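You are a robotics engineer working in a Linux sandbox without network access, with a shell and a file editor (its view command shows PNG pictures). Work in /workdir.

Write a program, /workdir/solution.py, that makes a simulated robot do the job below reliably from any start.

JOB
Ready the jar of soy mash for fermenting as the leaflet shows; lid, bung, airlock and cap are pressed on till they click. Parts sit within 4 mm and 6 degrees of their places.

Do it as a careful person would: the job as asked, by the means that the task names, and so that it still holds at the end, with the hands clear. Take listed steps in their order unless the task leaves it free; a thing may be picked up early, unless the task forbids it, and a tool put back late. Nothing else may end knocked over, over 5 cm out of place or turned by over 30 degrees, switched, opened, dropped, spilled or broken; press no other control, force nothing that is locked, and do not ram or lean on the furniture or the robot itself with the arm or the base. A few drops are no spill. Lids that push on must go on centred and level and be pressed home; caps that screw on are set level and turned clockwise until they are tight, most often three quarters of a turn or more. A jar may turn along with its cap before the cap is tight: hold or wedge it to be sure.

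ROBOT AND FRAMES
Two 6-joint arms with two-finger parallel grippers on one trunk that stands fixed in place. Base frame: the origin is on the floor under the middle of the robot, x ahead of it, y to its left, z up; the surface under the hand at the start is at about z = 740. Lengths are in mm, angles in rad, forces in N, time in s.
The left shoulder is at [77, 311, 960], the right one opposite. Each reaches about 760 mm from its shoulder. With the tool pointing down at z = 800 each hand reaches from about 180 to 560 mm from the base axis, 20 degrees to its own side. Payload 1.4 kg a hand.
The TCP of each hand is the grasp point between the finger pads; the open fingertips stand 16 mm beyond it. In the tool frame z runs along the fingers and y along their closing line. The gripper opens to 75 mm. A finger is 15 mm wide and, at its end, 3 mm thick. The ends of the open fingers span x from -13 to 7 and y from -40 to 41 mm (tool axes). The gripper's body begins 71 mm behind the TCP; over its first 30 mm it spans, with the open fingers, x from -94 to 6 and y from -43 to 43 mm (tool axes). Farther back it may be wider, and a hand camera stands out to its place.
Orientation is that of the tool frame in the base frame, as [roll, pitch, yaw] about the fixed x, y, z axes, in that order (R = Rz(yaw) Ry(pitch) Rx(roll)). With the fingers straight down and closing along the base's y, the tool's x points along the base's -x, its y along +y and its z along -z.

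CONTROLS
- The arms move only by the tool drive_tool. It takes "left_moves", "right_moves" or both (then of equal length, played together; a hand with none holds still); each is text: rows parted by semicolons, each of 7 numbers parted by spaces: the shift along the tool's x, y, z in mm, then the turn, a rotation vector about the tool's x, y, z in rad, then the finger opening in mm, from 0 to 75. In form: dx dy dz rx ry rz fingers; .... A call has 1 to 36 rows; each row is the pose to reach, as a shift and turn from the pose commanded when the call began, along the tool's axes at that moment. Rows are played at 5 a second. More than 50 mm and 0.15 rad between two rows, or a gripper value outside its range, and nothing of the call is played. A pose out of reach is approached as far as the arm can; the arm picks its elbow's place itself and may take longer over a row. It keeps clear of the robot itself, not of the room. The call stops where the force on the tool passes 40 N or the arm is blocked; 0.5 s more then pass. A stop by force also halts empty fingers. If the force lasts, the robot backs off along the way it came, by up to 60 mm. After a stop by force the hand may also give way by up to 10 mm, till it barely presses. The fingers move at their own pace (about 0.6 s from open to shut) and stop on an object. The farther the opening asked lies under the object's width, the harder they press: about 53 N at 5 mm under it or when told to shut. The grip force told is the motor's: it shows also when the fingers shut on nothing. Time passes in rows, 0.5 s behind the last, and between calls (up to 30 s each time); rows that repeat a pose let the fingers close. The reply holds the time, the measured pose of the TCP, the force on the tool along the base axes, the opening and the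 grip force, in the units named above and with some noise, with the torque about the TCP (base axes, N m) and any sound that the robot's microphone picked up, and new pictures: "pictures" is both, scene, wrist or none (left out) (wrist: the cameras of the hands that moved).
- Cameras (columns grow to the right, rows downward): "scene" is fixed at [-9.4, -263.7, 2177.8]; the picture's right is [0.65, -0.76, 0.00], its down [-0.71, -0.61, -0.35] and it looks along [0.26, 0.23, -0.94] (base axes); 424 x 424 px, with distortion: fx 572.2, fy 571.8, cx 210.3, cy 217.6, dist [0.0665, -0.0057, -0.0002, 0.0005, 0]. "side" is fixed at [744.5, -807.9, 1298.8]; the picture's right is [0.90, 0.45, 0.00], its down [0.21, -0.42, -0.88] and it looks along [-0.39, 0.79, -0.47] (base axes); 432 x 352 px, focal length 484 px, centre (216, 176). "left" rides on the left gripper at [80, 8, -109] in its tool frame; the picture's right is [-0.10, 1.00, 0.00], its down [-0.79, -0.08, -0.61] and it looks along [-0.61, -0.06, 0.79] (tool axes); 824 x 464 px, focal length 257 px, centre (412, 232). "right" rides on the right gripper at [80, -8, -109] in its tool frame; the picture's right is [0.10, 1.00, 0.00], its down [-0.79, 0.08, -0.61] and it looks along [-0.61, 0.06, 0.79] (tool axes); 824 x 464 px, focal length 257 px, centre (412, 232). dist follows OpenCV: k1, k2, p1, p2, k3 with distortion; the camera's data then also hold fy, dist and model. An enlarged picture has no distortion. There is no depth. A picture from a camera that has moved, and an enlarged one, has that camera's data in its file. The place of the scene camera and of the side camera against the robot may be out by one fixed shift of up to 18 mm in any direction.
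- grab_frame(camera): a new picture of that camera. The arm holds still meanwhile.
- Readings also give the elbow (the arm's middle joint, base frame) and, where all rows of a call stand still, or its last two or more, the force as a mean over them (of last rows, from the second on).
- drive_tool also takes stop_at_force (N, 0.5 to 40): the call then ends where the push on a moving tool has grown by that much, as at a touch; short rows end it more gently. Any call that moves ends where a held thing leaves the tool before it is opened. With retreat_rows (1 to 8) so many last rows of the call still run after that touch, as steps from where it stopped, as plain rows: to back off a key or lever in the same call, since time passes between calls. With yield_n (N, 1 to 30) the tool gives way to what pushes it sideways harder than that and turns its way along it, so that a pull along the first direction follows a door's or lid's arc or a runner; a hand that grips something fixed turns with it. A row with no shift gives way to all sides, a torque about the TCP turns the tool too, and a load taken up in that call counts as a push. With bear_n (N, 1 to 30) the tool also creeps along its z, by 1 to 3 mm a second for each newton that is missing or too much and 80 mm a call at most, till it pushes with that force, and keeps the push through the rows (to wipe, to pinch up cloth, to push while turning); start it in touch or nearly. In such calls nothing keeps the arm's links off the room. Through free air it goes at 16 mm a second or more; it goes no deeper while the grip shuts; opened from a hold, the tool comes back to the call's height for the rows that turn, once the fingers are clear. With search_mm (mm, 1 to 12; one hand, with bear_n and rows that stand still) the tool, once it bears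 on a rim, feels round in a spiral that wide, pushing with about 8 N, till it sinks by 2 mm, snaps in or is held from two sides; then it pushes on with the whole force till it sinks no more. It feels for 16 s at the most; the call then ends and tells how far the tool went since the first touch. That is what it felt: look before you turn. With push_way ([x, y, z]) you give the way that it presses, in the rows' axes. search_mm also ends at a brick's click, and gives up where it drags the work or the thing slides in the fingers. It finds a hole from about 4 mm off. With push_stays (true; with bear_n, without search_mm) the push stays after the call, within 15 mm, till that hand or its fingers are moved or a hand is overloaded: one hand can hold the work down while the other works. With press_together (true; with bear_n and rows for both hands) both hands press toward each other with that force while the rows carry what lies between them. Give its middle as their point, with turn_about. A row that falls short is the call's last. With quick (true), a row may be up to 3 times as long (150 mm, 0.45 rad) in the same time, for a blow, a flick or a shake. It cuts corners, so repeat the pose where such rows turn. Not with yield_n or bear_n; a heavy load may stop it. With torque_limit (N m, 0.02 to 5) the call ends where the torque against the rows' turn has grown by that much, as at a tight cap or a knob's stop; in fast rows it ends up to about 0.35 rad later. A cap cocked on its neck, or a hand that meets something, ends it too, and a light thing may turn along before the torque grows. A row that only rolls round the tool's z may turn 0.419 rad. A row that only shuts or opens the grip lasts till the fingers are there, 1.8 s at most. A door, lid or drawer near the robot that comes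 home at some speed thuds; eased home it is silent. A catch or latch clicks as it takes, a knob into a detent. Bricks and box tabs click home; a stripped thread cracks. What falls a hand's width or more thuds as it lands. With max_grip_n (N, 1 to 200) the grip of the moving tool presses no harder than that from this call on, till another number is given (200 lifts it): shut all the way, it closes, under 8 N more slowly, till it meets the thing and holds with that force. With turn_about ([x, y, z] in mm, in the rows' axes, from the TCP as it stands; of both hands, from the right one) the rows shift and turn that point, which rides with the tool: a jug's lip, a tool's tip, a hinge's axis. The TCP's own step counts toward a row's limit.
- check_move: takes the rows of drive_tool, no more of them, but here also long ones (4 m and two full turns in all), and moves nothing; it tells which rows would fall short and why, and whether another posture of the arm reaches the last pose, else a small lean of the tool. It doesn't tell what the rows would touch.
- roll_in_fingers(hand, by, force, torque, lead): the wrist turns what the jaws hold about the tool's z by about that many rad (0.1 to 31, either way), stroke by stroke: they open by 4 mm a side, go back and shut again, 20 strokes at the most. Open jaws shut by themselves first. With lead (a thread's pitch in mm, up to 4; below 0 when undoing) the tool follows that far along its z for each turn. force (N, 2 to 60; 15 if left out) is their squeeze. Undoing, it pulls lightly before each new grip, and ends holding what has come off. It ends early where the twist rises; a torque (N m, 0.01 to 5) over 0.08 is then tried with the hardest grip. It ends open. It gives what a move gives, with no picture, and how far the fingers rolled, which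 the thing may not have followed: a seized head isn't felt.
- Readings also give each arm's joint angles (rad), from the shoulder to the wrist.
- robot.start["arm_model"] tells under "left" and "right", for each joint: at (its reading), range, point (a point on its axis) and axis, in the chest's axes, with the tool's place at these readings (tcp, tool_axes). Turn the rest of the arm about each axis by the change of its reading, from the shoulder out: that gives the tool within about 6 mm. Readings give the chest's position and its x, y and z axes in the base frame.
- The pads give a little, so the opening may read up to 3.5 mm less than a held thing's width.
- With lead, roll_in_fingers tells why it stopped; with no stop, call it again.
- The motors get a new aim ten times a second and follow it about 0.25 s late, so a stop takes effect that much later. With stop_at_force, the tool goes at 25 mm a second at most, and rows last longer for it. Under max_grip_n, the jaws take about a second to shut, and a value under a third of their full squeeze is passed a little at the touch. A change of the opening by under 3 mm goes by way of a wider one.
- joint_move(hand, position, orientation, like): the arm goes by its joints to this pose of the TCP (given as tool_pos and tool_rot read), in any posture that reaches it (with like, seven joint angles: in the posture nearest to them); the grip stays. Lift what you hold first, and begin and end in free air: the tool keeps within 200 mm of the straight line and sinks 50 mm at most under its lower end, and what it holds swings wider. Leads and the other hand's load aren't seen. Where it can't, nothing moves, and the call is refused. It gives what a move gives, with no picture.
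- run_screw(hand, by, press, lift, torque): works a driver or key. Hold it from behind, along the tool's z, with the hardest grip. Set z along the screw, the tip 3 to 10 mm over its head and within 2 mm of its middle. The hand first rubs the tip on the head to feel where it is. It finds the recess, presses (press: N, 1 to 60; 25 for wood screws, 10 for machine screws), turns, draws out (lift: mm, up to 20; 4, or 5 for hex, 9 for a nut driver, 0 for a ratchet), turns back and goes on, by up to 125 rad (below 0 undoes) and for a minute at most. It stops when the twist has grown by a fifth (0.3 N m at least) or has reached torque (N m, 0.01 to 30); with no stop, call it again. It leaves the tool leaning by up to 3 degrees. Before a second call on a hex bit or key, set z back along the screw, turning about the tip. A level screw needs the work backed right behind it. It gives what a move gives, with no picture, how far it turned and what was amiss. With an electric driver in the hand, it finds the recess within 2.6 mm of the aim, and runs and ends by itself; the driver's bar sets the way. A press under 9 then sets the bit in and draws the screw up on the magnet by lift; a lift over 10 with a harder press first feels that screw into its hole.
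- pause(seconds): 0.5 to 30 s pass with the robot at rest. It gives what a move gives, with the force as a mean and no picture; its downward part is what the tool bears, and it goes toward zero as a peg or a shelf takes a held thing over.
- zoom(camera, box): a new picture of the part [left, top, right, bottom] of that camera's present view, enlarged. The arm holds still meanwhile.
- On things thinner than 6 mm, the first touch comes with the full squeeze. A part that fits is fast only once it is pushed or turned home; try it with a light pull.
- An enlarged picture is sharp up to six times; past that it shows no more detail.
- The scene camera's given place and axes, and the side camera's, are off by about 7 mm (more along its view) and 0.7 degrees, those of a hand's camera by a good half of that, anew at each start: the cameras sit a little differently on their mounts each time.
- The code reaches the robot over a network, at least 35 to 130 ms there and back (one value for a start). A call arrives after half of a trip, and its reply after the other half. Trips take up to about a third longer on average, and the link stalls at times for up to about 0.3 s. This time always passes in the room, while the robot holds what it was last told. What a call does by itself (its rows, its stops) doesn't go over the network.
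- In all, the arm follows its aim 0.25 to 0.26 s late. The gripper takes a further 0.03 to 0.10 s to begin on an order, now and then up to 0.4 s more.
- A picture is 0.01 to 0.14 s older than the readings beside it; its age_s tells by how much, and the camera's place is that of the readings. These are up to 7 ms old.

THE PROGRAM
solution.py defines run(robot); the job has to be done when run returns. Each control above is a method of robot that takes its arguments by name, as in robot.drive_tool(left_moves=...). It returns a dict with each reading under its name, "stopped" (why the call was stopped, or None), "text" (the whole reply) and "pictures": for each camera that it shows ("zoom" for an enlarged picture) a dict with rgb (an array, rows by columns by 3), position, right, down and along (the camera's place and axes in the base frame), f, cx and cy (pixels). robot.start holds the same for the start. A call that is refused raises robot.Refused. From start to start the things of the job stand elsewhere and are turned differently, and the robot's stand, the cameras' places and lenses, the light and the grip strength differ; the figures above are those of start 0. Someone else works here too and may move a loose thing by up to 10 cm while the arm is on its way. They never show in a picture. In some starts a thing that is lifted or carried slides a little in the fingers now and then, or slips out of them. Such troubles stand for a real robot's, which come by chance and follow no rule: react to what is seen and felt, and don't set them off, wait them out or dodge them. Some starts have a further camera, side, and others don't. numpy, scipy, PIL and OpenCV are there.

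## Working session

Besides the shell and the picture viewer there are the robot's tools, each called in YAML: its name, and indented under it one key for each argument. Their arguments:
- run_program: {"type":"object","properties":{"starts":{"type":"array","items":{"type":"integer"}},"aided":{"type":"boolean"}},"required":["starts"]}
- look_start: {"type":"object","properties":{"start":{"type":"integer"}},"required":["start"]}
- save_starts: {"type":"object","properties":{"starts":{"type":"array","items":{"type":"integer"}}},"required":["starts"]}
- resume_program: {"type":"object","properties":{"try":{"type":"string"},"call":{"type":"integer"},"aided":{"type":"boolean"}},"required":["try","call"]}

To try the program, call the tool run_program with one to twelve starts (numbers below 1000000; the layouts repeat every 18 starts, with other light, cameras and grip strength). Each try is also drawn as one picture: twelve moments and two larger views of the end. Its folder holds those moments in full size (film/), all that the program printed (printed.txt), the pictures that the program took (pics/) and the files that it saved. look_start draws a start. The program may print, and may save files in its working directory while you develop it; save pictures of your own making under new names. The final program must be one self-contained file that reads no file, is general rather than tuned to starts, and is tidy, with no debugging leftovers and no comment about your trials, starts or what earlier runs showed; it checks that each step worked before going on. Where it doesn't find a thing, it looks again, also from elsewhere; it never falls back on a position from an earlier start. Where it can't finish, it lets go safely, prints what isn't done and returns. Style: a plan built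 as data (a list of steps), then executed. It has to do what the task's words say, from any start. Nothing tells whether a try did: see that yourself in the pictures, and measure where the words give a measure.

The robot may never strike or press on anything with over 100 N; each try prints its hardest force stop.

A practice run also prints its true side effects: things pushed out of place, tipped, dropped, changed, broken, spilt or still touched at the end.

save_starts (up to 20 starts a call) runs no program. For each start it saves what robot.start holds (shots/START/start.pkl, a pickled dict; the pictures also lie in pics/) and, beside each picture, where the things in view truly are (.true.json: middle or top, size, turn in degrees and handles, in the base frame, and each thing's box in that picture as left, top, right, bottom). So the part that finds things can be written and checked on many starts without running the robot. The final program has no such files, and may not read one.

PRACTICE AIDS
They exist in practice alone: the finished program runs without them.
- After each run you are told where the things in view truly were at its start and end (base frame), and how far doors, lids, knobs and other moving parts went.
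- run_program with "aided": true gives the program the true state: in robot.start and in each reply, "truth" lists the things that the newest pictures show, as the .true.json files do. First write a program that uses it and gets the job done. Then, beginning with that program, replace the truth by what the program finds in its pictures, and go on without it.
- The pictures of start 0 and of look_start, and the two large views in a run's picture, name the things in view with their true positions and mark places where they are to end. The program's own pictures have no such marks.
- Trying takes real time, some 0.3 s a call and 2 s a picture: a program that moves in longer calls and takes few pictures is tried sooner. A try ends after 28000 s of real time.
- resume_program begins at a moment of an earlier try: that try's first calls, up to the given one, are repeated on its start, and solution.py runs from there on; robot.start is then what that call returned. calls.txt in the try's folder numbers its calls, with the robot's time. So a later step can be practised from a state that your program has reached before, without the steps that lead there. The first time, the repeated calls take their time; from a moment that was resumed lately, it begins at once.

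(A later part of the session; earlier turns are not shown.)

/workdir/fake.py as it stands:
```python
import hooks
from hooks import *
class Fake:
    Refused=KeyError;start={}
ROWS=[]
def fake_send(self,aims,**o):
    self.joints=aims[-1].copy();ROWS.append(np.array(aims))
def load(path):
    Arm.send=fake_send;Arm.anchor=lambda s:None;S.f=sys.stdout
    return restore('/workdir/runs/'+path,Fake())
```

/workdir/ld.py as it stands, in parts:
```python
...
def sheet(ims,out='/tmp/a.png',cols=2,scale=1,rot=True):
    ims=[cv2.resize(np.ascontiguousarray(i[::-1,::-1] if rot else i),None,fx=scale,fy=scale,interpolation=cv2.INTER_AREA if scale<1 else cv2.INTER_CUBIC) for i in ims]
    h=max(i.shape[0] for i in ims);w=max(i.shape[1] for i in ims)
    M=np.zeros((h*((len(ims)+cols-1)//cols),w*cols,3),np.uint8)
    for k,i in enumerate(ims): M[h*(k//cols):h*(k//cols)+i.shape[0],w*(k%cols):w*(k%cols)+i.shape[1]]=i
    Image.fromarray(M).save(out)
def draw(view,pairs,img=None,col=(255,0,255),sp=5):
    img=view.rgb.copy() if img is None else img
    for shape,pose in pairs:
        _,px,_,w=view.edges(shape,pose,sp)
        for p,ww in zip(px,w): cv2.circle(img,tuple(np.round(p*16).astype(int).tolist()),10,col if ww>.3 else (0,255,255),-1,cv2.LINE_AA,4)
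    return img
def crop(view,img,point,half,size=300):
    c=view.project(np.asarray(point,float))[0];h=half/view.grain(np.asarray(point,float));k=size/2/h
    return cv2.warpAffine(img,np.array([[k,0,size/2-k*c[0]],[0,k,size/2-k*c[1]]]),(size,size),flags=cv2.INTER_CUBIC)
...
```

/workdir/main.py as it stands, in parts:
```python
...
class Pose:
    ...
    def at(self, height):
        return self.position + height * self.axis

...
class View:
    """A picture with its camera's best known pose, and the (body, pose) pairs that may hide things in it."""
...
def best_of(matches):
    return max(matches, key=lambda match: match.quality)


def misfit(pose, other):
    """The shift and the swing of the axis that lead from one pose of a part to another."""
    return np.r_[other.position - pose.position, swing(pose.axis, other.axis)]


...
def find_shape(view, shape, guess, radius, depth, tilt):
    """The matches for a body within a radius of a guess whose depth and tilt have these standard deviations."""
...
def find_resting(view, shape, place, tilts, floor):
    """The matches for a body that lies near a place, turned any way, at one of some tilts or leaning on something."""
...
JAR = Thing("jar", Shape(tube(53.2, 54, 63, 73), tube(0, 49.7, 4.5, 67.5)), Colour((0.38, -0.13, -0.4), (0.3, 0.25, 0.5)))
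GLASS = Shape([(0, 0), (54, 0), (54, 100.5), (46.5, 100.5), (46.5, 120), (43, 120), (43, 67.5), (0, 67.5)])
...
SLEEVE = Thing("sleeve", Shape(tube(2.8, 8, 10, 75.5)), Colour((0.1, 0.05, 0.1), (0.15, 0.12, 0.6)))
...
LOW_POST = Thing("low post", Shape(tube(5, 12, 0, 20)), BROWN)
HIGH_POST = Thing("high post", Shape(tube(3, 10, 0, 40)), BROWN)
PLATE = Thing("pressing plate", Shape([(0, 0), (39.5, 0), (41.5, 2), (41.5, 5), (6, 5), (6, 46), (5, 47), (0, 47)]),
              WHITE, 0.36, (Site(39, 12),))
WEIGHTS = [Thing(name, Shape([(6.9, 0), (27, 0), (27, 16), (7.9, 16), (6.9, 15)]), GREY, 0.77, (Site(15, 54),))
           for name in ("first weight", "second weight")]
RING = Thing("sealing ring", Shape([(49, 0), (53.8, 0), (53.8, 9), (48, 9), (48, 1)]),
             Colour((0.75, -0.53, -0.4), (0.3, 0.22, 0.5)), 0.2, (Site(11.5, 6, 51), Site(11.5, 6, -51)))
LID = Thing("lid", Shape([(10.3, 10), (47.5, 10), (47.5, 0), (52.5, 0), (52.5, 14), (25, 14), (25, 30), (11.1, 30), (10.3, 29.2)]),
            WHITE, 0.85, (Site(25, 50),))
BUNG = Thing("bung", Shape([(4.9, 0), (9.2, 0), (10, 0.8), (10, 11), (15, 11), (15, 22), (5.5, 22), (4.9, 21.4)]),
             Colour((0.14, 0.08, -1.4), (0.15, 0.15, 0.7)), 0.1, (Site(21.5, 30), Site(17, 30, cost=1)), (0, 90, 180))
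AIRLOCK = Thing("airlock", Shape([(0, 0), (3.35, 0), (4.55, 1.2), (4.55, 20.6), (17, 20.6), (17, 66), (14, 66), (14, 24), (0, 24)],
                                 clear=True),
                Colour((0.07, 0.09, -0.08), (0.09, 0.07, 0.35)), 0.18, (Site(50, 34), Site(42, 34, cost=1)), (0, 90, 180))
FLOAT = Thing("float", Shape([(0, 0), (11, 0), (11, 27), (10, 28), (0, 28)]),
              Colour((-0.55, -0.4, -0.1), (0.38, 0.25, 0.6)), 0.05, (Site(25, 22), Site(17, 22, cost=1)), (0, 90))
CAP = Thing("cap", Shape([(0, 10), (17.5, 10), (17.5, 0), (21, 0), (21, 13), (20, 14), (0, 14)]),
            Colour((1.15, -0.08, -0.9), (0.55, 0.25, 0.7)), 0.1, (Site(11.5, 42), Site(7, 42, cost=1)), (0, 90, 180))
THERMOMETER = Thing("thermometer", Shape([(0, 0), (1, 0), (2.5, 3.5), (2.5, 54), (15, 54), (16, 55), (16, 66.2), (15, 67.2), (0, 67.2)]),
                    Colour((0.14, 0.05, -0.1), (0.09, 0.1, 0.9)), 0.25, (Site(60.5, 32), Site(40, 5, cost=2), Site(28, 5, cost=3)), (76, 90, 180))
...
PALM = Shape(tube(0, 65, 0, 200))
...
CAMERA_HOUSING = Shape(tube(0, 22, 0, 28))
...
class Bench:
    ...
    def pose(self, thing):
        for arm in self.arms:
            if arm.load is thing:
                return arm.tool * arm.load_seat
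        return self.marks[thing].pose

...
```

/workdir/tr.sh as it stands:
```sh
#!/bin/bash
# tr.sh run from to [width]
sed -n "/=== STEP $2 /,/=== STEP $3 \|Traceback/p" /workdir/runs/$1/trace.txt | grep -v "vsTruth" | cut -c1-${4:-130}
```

```bash
cd /workdir && grep -l "L%03d.pkl\|L0" t*.py; cat t27.py 2>/dev/null | head -40; cat src/10_geometry.py | sed -n 1,200p
```

```text
t30.py
t31.py
import glob,numpy as np,sys
np.set_printoptions(precision=1,suppress=True,linewidth=200)
for f in sorted(sum([glob.glob('runs/%s*/kicks.txt'%r) for r in sys.argv[1:]],[]),key=lambda f:f.split('_')[1]):
    for side in 'lr':
        R=[l.split('|') for l in open(f) if l.split()[1]==side]
        if not R: continue
        st=np.array([r[0].split()[-6:] for r in R],float);go=np.array([r[1].split() for r in R],float)
        sel=(st[:,[0,2,5]]==0).all(1)
        a=sel&(st[:,1]==0);b=sel&(st[:,1]<0)
        print(f[5:17],side,'wrist-only n=%3d'%a.sum(),go[a][:,[0,1,2,5]].mean(0),'sd',go[a][:,[0,1,2,5]].std(0),' j2up n=%d'%b.sum(),go[b][:,[0,1,2]].mean(0) if b.any() else '',' j2dn',(sel&(st[:,1]>0)).sum(),'full',(~sel).sum())
"""Readies the jar of soy mash for fermenting, part by part, as its leaflet shows.

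Every part is a body of revolution, so its pose is measured by fitting its outline to a picture.
The same sightings calibrate arms and cameras. Lengths are in mm, angles in rad, forces in N.
"""
import contextlib
import itertools
from dataclasses import dataclass

import cv2
import numpy as np
from scipy.linalg import block_diag
from scipy.ndimage import gaussian_filter1d
from scipy.spatial import cKDTree
from scipy.spatial.transform import Rotation

UP = np.array([0.0, 0.0, 1.0])
DEGREE = np.pi / 180
TABLE = 740.0


class Setback(Exception):
    """An attempt at a step did not work out."""


# ---------------------------------------------------------------------------------- geometry

def length(vector):
    return np.linalg.norm(vector, axis=-1)


def unit(vector):
    return vector / np.maximum(length(vector), 1e-12)[..., None]


def skew(v):
    return np.array([[0, -v[2], v[1]], [v[2], 0, -v[0]], [-v[1], v[0], 0]])


def turn(vector):
    """The rotation matrix of a rotation vector."""
    return cv2.Rodrigues(np.array(vector, float))[0]


def turn_vector(matrix):
    return Rotation.from_matrix(matrix).as_rotvec()


def angle_about(axis, start, end):
    return np.arctan2(axis @ skew(start) @ end, start @ end - (start @ axis) * (end @ axis))


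def swing(start, end):
    """The rotation vector of the shortest turn from one direction to another."""
    normal = skew(start) @ end
    if length(normal) < 1e-9:
        return np.zeros(3) if start @ end > 0 else np.pi * unit(np.cross(start, [0.6, 0.8, 0.0]))
    return unit(normal) * np.arctan2(length(normal), start @ end)


def heading(angle):
    return np.stack([np.cos(angle), np.sin(angle), 0.0 * angle], -1)


def all_round(count):
    return np.linspace(0, 2 * np.pi, count, endpoint=False)


class Pose:
    """A rigid frame. A part's frame has its origin at its foot and its z along its axis."""

    def __init__(self, position, rotation=np.eye(3)):
        self.position = np.array(position, float)
        self.rotation = rotation

    @staticmethod
    def along(position, axis):
        return Pose(position, turn(swing(UP, axis)))

    @property
    def axis(self):
        return self.rotation[:, 2]

    @property
    def tilt(self):
        return length(swing(UP, self.axis))

    def __mul__(self, other):
        return Pose(self.outward(other.position), self.rotation @ other.rotation)

    def inverse(self):
        return Pose(-self.position @ self.rotation, self.rotation.T)

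    def outward(self, points):
        return np.asarray(points) @ self.rotation.T + self.position

    def inward(self, points):
        return (points - self.position) @ self.rotation

    def at(self, height):
        return self.position + height * self.axis

    def moved(self, shift, spin=(0, 0, 0)):
        return Pose(self.position + shift, turn(spin) @ self.rotation)

    def step_to(self, other):
        """The shift and the rotation vector that lead to another pose."""
        return np.r_[other.position - self.position, turn_vector(other.rotation @ self.rotation.T)]

    def carried(self, start, end):
        """This pose, moved along with a part that goes from one pose to another without spinning."""
        rotation = turn(swing(start.axis, end.axis))
        return Pose(end.position + rotation @ (self.position - start.position), rotation @ self.rotation)

    def toward(self, other, share):
        step = share * self.step_to(other)
        return self.moved(step[:3], step[3:])


def tool_rotation(azimuth, pitch):
    """The tool pointing down, then raised by pitch toward the azimuth; its jaws close level."""
    return turn(azimuth * UP) @ turn([0, -pitch, 0]) @ np.diag([-1.0, 1.0, -1.0])


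class Chain:
    """The kinematics of one arm, as the robot describes them."""

    JOINTS = [0, 1, 3, 4, 5, 6]
    WEIGHTS = np.array([1, 1, 1, 200, 200, 200.0])

    def __init__(self, start, side):
        model = start["arm_model"][side]
        chest = np.array(start["chest position"])
        self.rest = np.array(model["at"])[self.JOINTS]
        self.low, self.high = np.array(model["range"])[self.JOINTS].T
        self.low[2] += 0.45  # the force that is reckoned for a nearly straight arm would stop it
        self.points = np.array(model["point"])[self.JOINTS] + chest
        self.axes = unit(np.array(model["axis"])[self.JOINTS])
        self.tool = Pose(model["tcp"] + chest, Rotation.from_matrix(np.transpose(model["tool_axes"])).as_matrix())

    def lay_out(self, joints):
        """The tool's pose, and each joint's axis with a point on it."""
        rotation, shift = np.eye(3), np.zeros(3)
        axes, points = np.empty((6, 3)), np.empty((6, 3))
        for i, angle in enumerate(joints - self.rest):
            axes[i], points[i] = rotation @ self.axes[i], rotation @ self.points[i] + shift
            rotation = rotation @ turn(self.axes[i] * angle)
            shift = points[i] - rotation @ self.points[i]
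        return Pose(shift, rotation) * self.tool, axes, points

    def forward(self, joints, point=np.zeros(3)):
        """The tool's pose, and the Jacobian of a point that rides with it."""
        tool, axes, points = self.lay_out(joints)
        return tool, np.vstack([np.cross(axes, tool.outward(point) - points).T, axes.T])

    def links(self, joints):
        """Points along the arm, from the shoulder to the hand."""
        points = self.lay_out(joints)[2][[1, 2, 3, 5]]
        return np.linspace(points[:-1], points[1:], 9).reshape(-1, 3)

    def inverse(self, goal, joints, low=-np.inf, high=np.inf):
        """The joint angles, between some bounds, that come nearest to a tool pose."""
        for _ in range(40):
            tool, jacobian = self.forward(joints)
            jacobian, miss = jacobian * self.WEIGHTS[:, None], tool.step_to(goal) * self.WEIGHTS
            pull = jacobian.T @ miss
            free = ((joints > low) | (pull > 0)) & ((joints < high) | (pull < 0))
            step = np.linalg.solve(jacobian.T @ jacobian * np.outer(free, free) + 30 * np.eye(6), pull * free)
            moved = np.clip(joints + step * min(1, 0.4 / max(abs(step).max(), 1e-9)), low, high)
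            if abs(moved - joints).max() < 2e-5:
                break
            joints = moved
        return joints

    def solve(self, goal):
        """The joint angles for a tool pose with the elbow up, in closed form; None if it is out of reach."""
        (waist, hinge, _, _, yaw, roll), points = self.axes, self.points
        wrist = points[5] + roll * ((points[4] - points[5]) @ roll)
        target = goal.outward(self.tool.inward(wrist)) - points[0]
        swivel = angle_about(waist, wrist - points[0], target)
        back = turn(-swivel * waist)
        rotation = back @ goal.rotation @ self.tool.rotation.T
        pointing = rotation @ roll
        across = unit(skew(hinge) @ pointing) * np.sign(yaw @ skew(hinge) @ roll)
        pitch = angle_about(hinge, yaw, across)
        pitched = turn(pitch * hinge)
        upper, fore = points[2] - points[1], points[3] - points[2]
        span = back @ target + points[0] - pitched @ (wrist - points[3]) - points[1]
        cosine = (span @ span - upper @ upper - fore @ fore) / (2 * length(upper) * length(fore))
        if abs(cosine) > 1:
            return None
        elbow = np.arccos(cosine) - angle_about(hinge, upper, fore)
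        shoulder = angle_about(hinge, upper + turn(elbow * hinge) @ fore, span)
        joints = self.rest + [swivel, shoulder, elbow, pitch - shoulder - elbow,
                              angle_about(across, pitched @ roll, pointing), angle_about(pointing, across, rotation @ yaw)]
        return (joints + np.pi) % (2 * np.pi) - np.pi

    def spare(self, joints):
        """How far each joint is from its limits."""
        return np.minimum(joints - self.low, self.high - joints)
```

```bash
cd /workdir && cat t30.py; cat > lv.py <<'E'
from ld import *
ALL={t.name:t for t in [JAR,SLEEVE,LOW_POST,HIGH_POST,PLATE,*WEIGHTS,RING,LID,BUNG,AIRLOCK,FLOAT,CAP,THERMOMETER]}
def lview(run,i):
    L=pickle.load(open('runs/%s/L%03d.pkl'%(run,i),'rb'));p=L[0]
    v=View.__new__(View);v.rgb=cv2.imdecode(p['pic']['rgb'],1);v.size=np.array(v.rgb.shape[1::-1]);v.focal=p['pic']['f'];v.centre=p['pic']['c'];v.pose=p['pose'];v.screens=[]
    return v,{e['name']:e for e in L[1:]}
def screens(e):
    return [(b if isinstance(b,Fingers) else {'PALM':PALM,'GLASS':GLASS,'CAM':CAMERA_HOUSING}.get(b) or ALL[b].shape,p) for b,p in e['screens']]
E
cat > t36.py <<'E'
from lv import *
ims=[]
for i in 87,95,104:
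    v,E=lview('047_start184',i);e=E['thermometer'];v.screens=screens(e);sh=THERMOMETER.shape
    ms=find_shape(v,sh,e['guess'],20,6,0.1);ms2=find_resting(v,sh,e['guess'].at(sh.bulk),THERMOMETER.rests,740)
    print(i,[round(m.quality,2) for m in ms],[round(m.quality,2) for m in ms2])
    m=best_of(ms+ms2);print(misfit(e['guess'],m.pose)*[1,1,1,57,57,57])
    ims.append(crop(v,draw(v,[(sh,m.pose)],sp=9),m.pose.at(33),45,500))
sheet(ims,cols=3)
E
python3 t36.py
```

```text
from fake import *
for f in '045_start181/L131','045_start181/L132','045_start183/L096','045_start183/L097':
    D=pickle.load(open('runs/%s.pkl'%f,'rb'))
    for d in D[1:]:
        if d['name']=='thermometer':
            m=d['match'];print(f,'cam',D[0]['pose'].position,'guess',d['guess'].at(60.5),'match',m.pose.at(60.5),'tilt %.1f'%(m.pose.tilt/DEGREE),np.sqrt(m.covariance.diagonal())*[1,1,1,57,57,57])
b=load('045_start181/ck9.pkl');a=b.arms[1]
for az,y in (-95,-274),(-120,-274):
    g=Pose([280,y,763],tool_rotation(az*DEGREE,42*DEGREE));j=a.chain.solve(g);print(j,a.chain.spare(j),a.chain.lay_out(j)[2].round())
print(a.rig.values[:6]/DEGREE,a.rig.values[6:12]*1e5,a.rig.values[12:18]*1e3,a.rig.values[18:21],a.rig.values[21:]/DEGREE)
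87 [np.float64(0.46), np.float64(0.54), np.float64(0.59), np.float64(0.46)] [0.0, np.float64(0.58), np.float64(0.57), np.float64(0.36), np.float64(0.52), np.float64(0.49), np.float64(0.46), np.float64(0.59), np.float64(0.36), np.float64(0.4), np.float64(0.33), np.float64(0.34), np.float64(0.27), np.float64(0.31), np.float64(0.29), np.float64(0.27), np.float64(0.26)]
[ 2.88 -1.59 -7.24  1.73  0.55  2.57]
95 [np.float64(0.47), np.float64(0.5), np.float64(0.58), np.float64(0.54)] [0.0, np.float64(0.56), np.float64(0.54), np.float64(0.58), np.float64(0.55), np.float64(0.53), np.float64(0.47), np.float64(0.46), np.float64(0.46), np.float64(0.42), np.float64(0.33), np.float64(0.33), np.float64(0.43), np.float64(0.35), np.float64(0.34), np.float64(0.34), np.float64(0.43)]
[  2.21  -1.25 -12.02   2.72   0.74   2.28]
104 [np.float64(0.75), np.float64(0.73), np.float64(0.75), np.float64(0.75)] [0.0, np.float64(0.74), np.float64(0.56), np.float64(0.72), np.float64(0.55), np.float64(0.59), np.float64(0.52), np.float64(0.5), np.float64(0.59), np.float64(0.42), np.float64(0.56), np.float64(0.46), np.float64(0.37), np.float64(0.28), np.float64(0.36), np.float64(0.32), np.float64(0.32)]
[ -0.72  -1.63 -10.69   3.03   0.77   1.74]
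```

View /tmp/a.png

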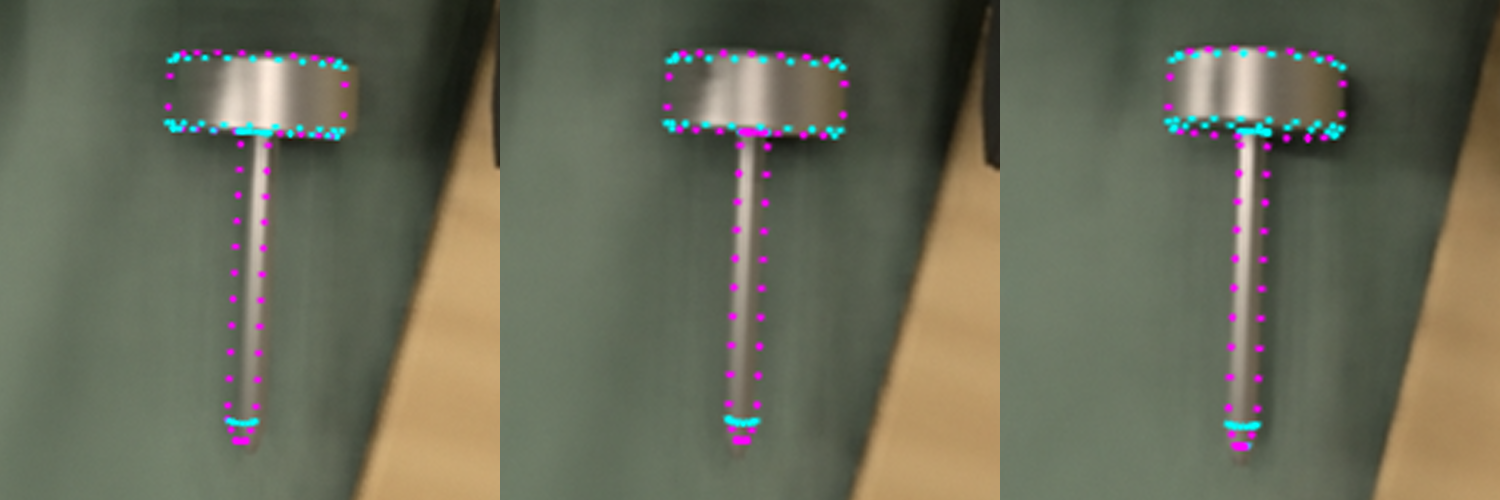

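```bash
cd /workdir && for r in runs/03[4-9]_* runs/04[0-7]_*; do [ -f $r/trace.txt ] && awk -v r=$r '/=== STEP/{s=$5} /^\[[0-9]+ [0-9]+\] press/{p=$4} /heard/{ if($0~/snap|pop|click/) {match($0,/heard[^\x27]*/); o=o" | "s":"substr($0,RSTART+7,RLENGTH-7)} } END{if(o!="")print r,o}' $r/trace.txt; done | cut -c1-170
```

```text
runs/034_start144  | 4:snap | 5:snap | 6:snap | 8:pop
runs/034_start145  | 4:snap | 5:snap | 6:snap | 8:snap | 8:pop | 8:snap
runs/034_start149  | 4:snap | 5:snap | 6:snap | 8:snap
runs/034_start151  | 4:snap | 5:snap | 6:snap | 8:snap | 8:pop | 8:pop
runs/034_start152  | 4:snap | 5:snap | 6:snap | 8:snap | 8:pop
runs/034_start154  | 4:snap | 5:snap | 6:snap | 8:snap
runs/037_start181  | 4:snap | 5:snap | 6:snap, pop | 8:snap
runs/037_start183  | 4:snap | 5:snap | 6:snap | 8:snap
runs/037_start186  | 4:snap | 5:snap | 6:snap
runs/037_start188  | 4:snap | 5:snap | 6:snap | 8:snap
runs/037_start190  | 4:snap | 5:snap | 6:snap, pop
runs/037_start194  | 4:snap | 5:snap | 6:snap | 8:snap
runs/039_start190  | :snap | :pop
runs/040_start190  | :snap, pop
runs/041_start190  | :snap
runs/042_start190  | :snap
runs/043_start190  | :snap
runs/045_start181  | 4:snap | 5:snap | 6:snap | 8:pop, snap
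runs/045_start182  | 4:snap | 5:snap | 6:snap | 8:snap
runs/045_start183  | 4:snap | 5:snap | 6:snap | 8:snap
runs/045_start186  | 4:snap | 5:snap | 6:snap | 8:snap
runs/045_start190  | 4:snap | 5:snap | 6:snap | 7:pop | 8:snap
runs/045_start192  | 4:snap | 5:snap | 6:snap | 8:pop | 8:snap
runs/047_start180  | 4:snap | 5:snap | 6:snap | 8:snap
runs/047_start184  | 4:snap | 5:snap | 6:snap | 7:pop | 8:snap
runs/047_start185  | 4:snap | 5:snap | 6:snap | 8:snap
runs/047_start187  | 4:snap | 5:snap | 6:snap | 8:snap
runs/047_start189  | 4:snap | 5:snap | 6:snap, pop | 8:snap
runs/047_start191  | 4:snap | 5:snap | 6:snap | 8:snap
```

```bash
cd /workdir && for r in 045_start181 045_start192 045_start190; do echo == $r; grep -v vsTruth runs/$r/trace.txt | grep -B7 -A2 "pop" | cut -c1-150; done; echo; ./tr.sh 047_start185 6 9 120 | grep -v "look L"
```

```text
== 045_start181
[559 1366] CHECK cap (5.5,) True [-0.1 -0.   1.  -0.1  0.2]
[560 1375] fingers 0 -> 0.0 tool [520.7 -38.8 981.6] F [ 1.1 -0.2  0.2]
[562 1378] settle n=1 [ 0.4  1.   1.4 -0.2 -0.2 -0. ]
[565 1382] settle n=2 [ 0.3  0.2 -1.3 -0.  -0.1  0. ]
[566 1384] dip 5.3 moved [ 0.  -0.7 -4.1] F [-2.5 -1.1  1.1]
[567 1388] press 2.5 moved [ 0.7 -0.9  1.4] F [5.3 2.9 2.3] clicked False
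[568 1392] press 4 moved [ 0.8 -0.6 -0.3] F [3.7 2.8 3.8] clicked False
[569 1396] CALL drive_tool None ['heard: pop, snap']
[569 1396] press 6 moved [-0.2  0.5  0.9] F [-0.2  0.  -0.1] clicked True
[571 1399] fingers 75 -> 74.9 tool [520.7 -39.1 980.3] F [ 0.8  0.1 -0.1]
== 045_start192
[369 880] look L088 r cap q0.78 d[-0.1  0.   0. ]; gh post q0.95; ow post q0.81
[373 895] settle n=2 [ 0.6 -0.3  1.1 -0.3 -0.6 -0.2]
[374 896] fingers 0 -> 40.8 tool [ 372.9 -251.7  762.7] F [-2.2  0.   0.4]
[375 898] comes_loose True [ 1.5 -0.2 16.8]
[380 918] look L089 r airlock q0.93 d[ 0.2 -0.1  0.1]; cap q0.95 d[ 2.5  2.3 -1.2]; bung q0.74; float q0.78
[381 918] look L090 l airlock q0.82 d[-0.2 -0.2  0. ]; cap q0.93 d[-1.1 -0.6  0. ]; gh post q0.96; bung q0.78; float q0.63; ow post q0.79
[381 918]    held-vs-entry [ 1.7  0.8 24.4  1.2 -0.1]
[393 941] CALL drive_tool None ['heard: pop']
[395 943] settle n=12 [-0.2  0.7  1.5 -0.4  0.  -0.1]
[396 943] look L091 r airlock q0.96 d[ 0.1 -0.1  0.1]; cap q0.96 d[-0.4  1.3  0.1]; bung q0.73; float q0.76
== 045_start190
[426 919] look L073 r float q0.89 d[0.2 0.  0.1]; gh post q0.94
[440 942] settle n=12 [ 2.9  5.3  0.1  0.1 -0.3  0.6]
[441 943] fingers 0 -> 20.5 tool [ 395.5 -373.5  772.7] F [ 0.2  1.8 -0.3]
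[442 945] comes_loose True [-0.7 -3.8 16.2]
[447 962] look L074 r airlock q0.89 d[0.2 0.6 0.1]; float q0.96 d[ 7.8 -6.2 -1.4]; bung q0.78
[448 962] look L075 l airlock q0.75 d[-0.3 -0.1  0. ]; float q0.90 d[-0.8 -0.6  0.4]; gh post q0.96; bung q0.75; ow post q0.80
[448 962]    held-vs-entry [ 2.9 -3.9 19.7  0.   0.6]
[450 971] CALL drive_tool None ['heard: pop']
[462 985] settle n=12 [ 0.1  1.3  1.4 -1.7 -0.8 -1. ]
[463 985] look L076 r airlock q0.92 d[ 0.1 -0.2  0.1]; float q0.95 d[-0.4  1.3  0.2]; bung q0.73

[244 557] === STEP 6 airlock real 1109 cpu 197
[244 557] plan airlock right final c0.5 h50 ph36 [ 440. -386.  808.] az-8 p36 -> [506. -16. 937.] az36 p36
[252 585] settle n=3 [ 0.   0.2  1.   0.1  0.1 -0. ]
[253 587] fingers 0 -> 32.7 tool [ 439.9 -386.7  807.2] F [ 0.1 -0.1 -0.1]
[254 589] comes_loose True [-0.1  0.  15.3]
[259 602]    held-vs-entry [ 1.6 -0.4 27.2 -0.5 -0.2]
[264 613] settle n=3 [-0.1  0.1  0.9  0.3 -0.   0.2]
[266 613]    held-vs-entry [-0.6 -0.1  2.6 -0.5  0.4]
[275 627] settle n=9 [-0.4  0.1  1.2  0.3 -0.4  0. ]
[277 627]    held-vs-entry [ 0.1  0.8  3.1 -0.3  0.3]
[279 634] settle n=2 [ 0.1 -0.4  0.8  0.4 -0.3  0.1]
[281 634]    held-vs-entry [-0.1  0.3  3.2 -0.4  0.3]
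[282 639] dip 8.0 moved [ 0.2 -0.2 -7.1] F [-5.  -2.2 -0.5]
[283 641] dip 8.0 moved [ 0.6 -0.2 -5.8] F [-2.1 -0.7 -1. ]
[284 642] dip 2.2 moved [ 0.   0.1 -1.1] F [-0.9  0.3  1.6]
[284 642] lower True vs seat [-0.4 -0.6  9.1 -1.   1.4] F [-0.9  0.3  1.6]
[285 643] fingers 53 -> 52.9 tool [505.9 -16.8 937.2] F [-0.8 -0.5 -0.5]
[287 647] fingers 75 -> 74.8 tool [505.8 -17.  981.8] F [-1.9 -1.5 -0.6]
[289 647] CHECK airlock (15.5,) True [-0.2 -0.2  1.2  0.1  0.2]
[290 653] fingers 0 -> 0.0 tool [505.7 -16.8 981.9] F [0.4 0.7 0.5]
[291 655] settle n=0 [-0.2  0.1  1.4  0.  -0.1  0.1]
[294 660] settle n=2 [-0.1 -0.1  0.5 -0.1  0.1 -0. ]
[295 661] dip 4.7 moved [ 0.6 -0.8 -3.4] F [1.7 0.7 0.8]
[296 666] CALL drive_tool None ['heard: snap']
[296 666] press 2.5 moved [-0.4 -0.5 -2.6] F [-4.  -2.  -0.8] clicked True
[298 669] fingers 75 -> 74.9 tool [505.1 -17.7 968.5] F [2.2 1.7 2.2]
[298 669] === STEP 7 float real 1353 cpu 229
[298 669] plan float right final c0.9 h25 ph36 [ 481. -445.  774.] az-15 p36 -> [506. -16. 964.] az36 p36
[304 692] settle n=1 [ 0.4  0.6  0.6 -0.5  0.3 -0.1]
[305 693] fingers 0 -> 20.2 tool [ 481.  -446.1  773. ] F [ 0.4 -0.5  0.5]
[306 695] comes_loose True [-0.3  0.4 15.3]
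[312 710]    held-vs-entry [ 1.9 -1.4 26.1 -1.3 -0.5]
[321 726] settle n=7 [-0.   0.1 -0.4  0.2  0.2  0.1]
[323 726]    held-vs-entry [-0.3  0.2  3.8 -0.3 -0.1]
[324 733] dip 8.0 moved [ 0.1 -0.3 -8.6] F [-5.2 -1.8 -0.4]
[325 735] dip 4.1 moved [-0.8  0.3 -5.6] F [ 0.1 -0.8 -0.9]
[325 735] lower True vs seat [-1.8 -0.2 25.5 -1.1  1.3] F [ 0.1 -0.8 -0.9]
[326 736] fingers 40 -> 39.9 tool [503.6 -17.1 958.7] F [-0.1  0.2 -0.2]
[328 739] fingers 75 -> 75.1 tool [503.3 -17.5 987.7] F [ 0.1 -0.1  0. ]
[330 739] CHECK float () True [-1.1  0.3  0.4  0.   0.3]
[330 739] === STEP 8 cap real 1522 cpu 253
[330 739] plan cap right final c2.0 h12 ph36 [ 341. -258.  761.] az-15 p35 -> [506. -16. 951.] az36 p36
[337 771] settle n=2 [ 0.   0.3  1.1 -0.1  0.4  0.3]
[338 773] fingers 0 -> 40.4 tool [ 340.4 -258.2  759.5] F [-0.4  0.6  1.2]
[339 775] comes_loose True [ 1.4  0.7 16.4]
[345 793]    held-vs-entry [ 0.8 -0.5 25.7 -1.5 -1.7]
[352 810] settle n=5 [-0.3 -0.   0.2 -0.1 -0.1  0.1]
[354 810]    held-vs-entry [-0.1 -0.2  2.6 -0.2  0.5]
[355 816] dip 7.6 moved [ 0.   0.3 -6. ] F [ 0.3 -0.1  0.2]
[356 818] dip 1.6 moved [-0.7 -0.1 -1.5] F [0.6 0.2 1.4]
[356 818] lower True vs seat [-1.  -0.1  5.1 -0.7  1.2] F [0.6 0.2 1.4]
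[357 819] fingers 60 -> 60.5 tool [504.7 -16.8 951.9] F [-1.4 -0.3  0. ]
[359 822] fingers 75 -> 74.7 tool [505.2 -17.5 981.1] F [-1.6 -1.3 -0.5]
[361 822] CHECK cap (5.5,) True [-0.1 -0.1  1.1 -0.2  0.5]
[362 830] fingers 0 -> 0.2 tool [505.3 -17.7 981.5] F [-1.4 -0.5  0. ]
[363 831] settle n=0 [ 0.5  0.2  0.7  0.1 -0.2  0.1]
[367 836] settle n=3 [ 0.1 -0.2  1.2 -0.2  0.  -0.1]
[368 838] dip 3.8 moved [ 0.   0.2 -2.8] F [-0.3  0.4  0.2]
[369 842] press 2.5 moved [ 0.3 -0.2 -0.2] F [1.1 0.3 1.9] clicked False
[370 846] press 4 moved [ 0.4 -0.4  0. ] F [2.1 1.1 1.3] clicked False
[371 851] press 6 moved [-0.6  0.9 -0.1] F [-1.3 -1.3 -0.4] clicked False
[372 855] press 9 moved [-0.1  0.4  1.6] F [ 0.8  0.3 -0.5] clicked False
[374 858] fingers 75 -> 74.5 tool [505.7 -16.6 976.6] F [-0.9  0.1 -0.4]
[374 858] plan cap left final c1.8 h12 ph42 [505. -10. 947.] az-38 p42 -> [505. -10. 951.] az-36 p42
[380 888] settle n=0 [ 0.  -0.2 -1.1  0.  -0.   0. ]
[381 890] fingers 0 -> 40.0 tool [505.3  -9.6 948.1] F [-0.9 -0.6 -0.1]
[382 892] comes_loose True [ 0.4 -0.4 13.7]
[387 901]    held-vs-entry [ 1.   1.7 22.3  0.5 -0.2]
[393 916] settle n=4 [ 0.2  0.1 -1.5 -0.   0.1  0. ]
[395 916]    held-vs-entry [ 0.1  0.3  5.4  0.  -0.1]
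[396 924] dip 8.0 moved [ 0.2 -0.1 -8.1] F [-2.3  1.   0.6]
[397 925] dip 2.2 moved [ 0.3  0.3 -2.8] F [-3.   2.7 -0.4]
[397 925] lower True vs seat [0.3 0.8 4.4 0.7 0.7] F [-3.   2.7 -0.4]
[398 926] fingers 60 -> 60.0 tool [505.5  -9.7 951.8] F [-0.3 -0.4  0.1]
[400 930] fingers 75 -> 74.9 tool [505.3  -8.4 973. ] F [ 1.9 -1.4  0.9]
[402 930] CHECK cap (5.5,) True [0.1 0.3 1.  0.2 0.2]
[403 936] fingers 0 -> 0.1 tool [505.2  -8.4 972.8] F [ 0.4 -0.9 -0.3]
[405 939] settle n=1 [-0.1 -0.2  1.2  0.2  0.3  0.1]
[406 940] settle n=0 [-0.1 -0.5  0.1  0.   0.  -0. ]
[407 942] dip 4.9 moved [ 0.2 -0.4 -1.7] F [ 0.4 -0.3  0.9]
[408 947] CALL drive_tool None ['heard: snap']
[408 947] press 2.5 moved [ 0.3 -0.3 -0.8] F [ 2.7 -1.7  0.8] clicked True
[410 950] fingers 75 -> 75.0 tool [504.8  -8.8 973.6] F [ 1.4 -0.6  1. ]
[410 950] === STEP 9 thermometer real 1926 cpu 316
```

```bash
cd /workdir && for r in runs/053* runs/054* runs/055*; do echo $r; cut -c1-130 $r/printed.txt; done; tail -12 runs/055*/calls.txt | cut -c1-150
```

```text
runs/053_start189
grip [0.0, 0.0, 0.0, 0.0, 0.0, 0.0] F [1.2, 0.3, 0.3] w 33.7 []
2.6
G1.5 press1.5 [-0.3, 0.9, -0.2, 0.0, 0.0, 0.1] F [3.3, 3.5, 0.8] w 33.4 []
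G1.5 press2 [0.0, 0.9, -0.5, 0.0, -0.1, 0.1] F [0.9, 1.2, -0.6] w 33.4 []
G1.5 press2.5 [-0.1, 0.7, -1.7, -0.1, -0.0, 0.1] F [-3.2, -2.2, 0.2] w 33.4 ['snap']
open [0.1, 0.5, -1.7, -0.1, -0.0, 0.1] F [-2.3, -1.7, -0.6] w 50.8 []
end [('jar lid', 865.0, 0), ('ed bung', 881.0, 0), ('airlock', 905.0, 0)]
runs/054_start189
grip [0.0, 0.0, 0.0, 0.0, 0.0, 0.0] F [2.6, 2.5, 0.4] w 33.2 []
2.9
G1.5 press2 [-0.1, 0.4, -0.4, -0.1, -0.0, -0.1] F [-0.1, -0.1, 1.4] w 33.3 []
G1.5 press2.5 [-0.3, 0.2, 0.0, -0.1, -0.0, -0.1] F [2.0, 1.8, 0.0] w 33.3 []
G1.5 press3 [-0.9, 0.9, -2.0, -0.2, 0.2, -0.0] F [-0.7, 0.3, 1.4] w 33.3 ['snap, pop']
press4 [-1.0, 1.5, -3.0, -0.2, 0.2, 0.1] F [-2.5, -1.2, 0.0] w 33.3 []
press5 [-1.9, 0.2, -8.2, -0.7, 0.8, 0.2] F [-2.3, -1.4, -1.0] w 33.3 []
open [-1.7, -0.6, -8.5, -0.7, 0.8, 0.1] F [1.5, 1.1, 0.4] w 50.4 []
runs/055_start189
at [-0.4, -0.3, -1.5, -0.1, 0.3, -0.1] F [0.9, -0.7, -0.8] w 48.0 []
grip [-0.2, -0.5, -1.4, -0.1, 0.4, -0.1] F [0.3, 0.0, 0.5] w 34.8 []
G1.5 press2.5 [-0.3, -0.4, -1.6, -0.0, 0.3, -0.2] F [0.5, 0.4, 0.4] w 33.6 []
G1.5 press3.5 [0.0, -0.6, -2.4, -0.1, 0.4, -0.1] F [1.6, 1.3, 0.7] w 33.6 ['snap']
W2 [-1.7, 1.9, -2.4, -0.0, 0.4, 0.3] F [1.4, -1.8, -0.3] w 33.6 []
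W3 [-1.8, 2.4, -2.3, 0.0, 0.4, 0.4] F [1.7, -2.8, -0.6] w 33.6 []
W4 [-2.3, 3.0, -2.2, 0.0, 0.4, 0.5] F [2.6, -2.1, -1.3] w 33.6 []
W5 [-3.3, 4.8, -1.8, 0.1, 0.4, 1.0] F [2.6, -2.3, -0.9] w 33.6 []
W6 [-12.2, 16.6, -1.9, 0.2, 0.4, 4.0] F [3.0, -2.3, -0.4] w 33.6 []
open [-8.5, 11.4, -2.6, 0.0, 0.4, 3.0] F [-0.1, -0.8, 0.3] w 49.5 []
309 651.2 s drive_tool
310 652.2 s drive_tool
311 656.5 s drive_tool
312 660.6 s drive_tool
313 660.7 s zoom
314 662.3 s drive_tool
315 663.5 s drive_tool
316 664.7 s drive_tool
317 665.9 s drive_tool
318 667.0 s drive_tool
319 668.4 s drive_tool
320 669.4 s drive_tool
```

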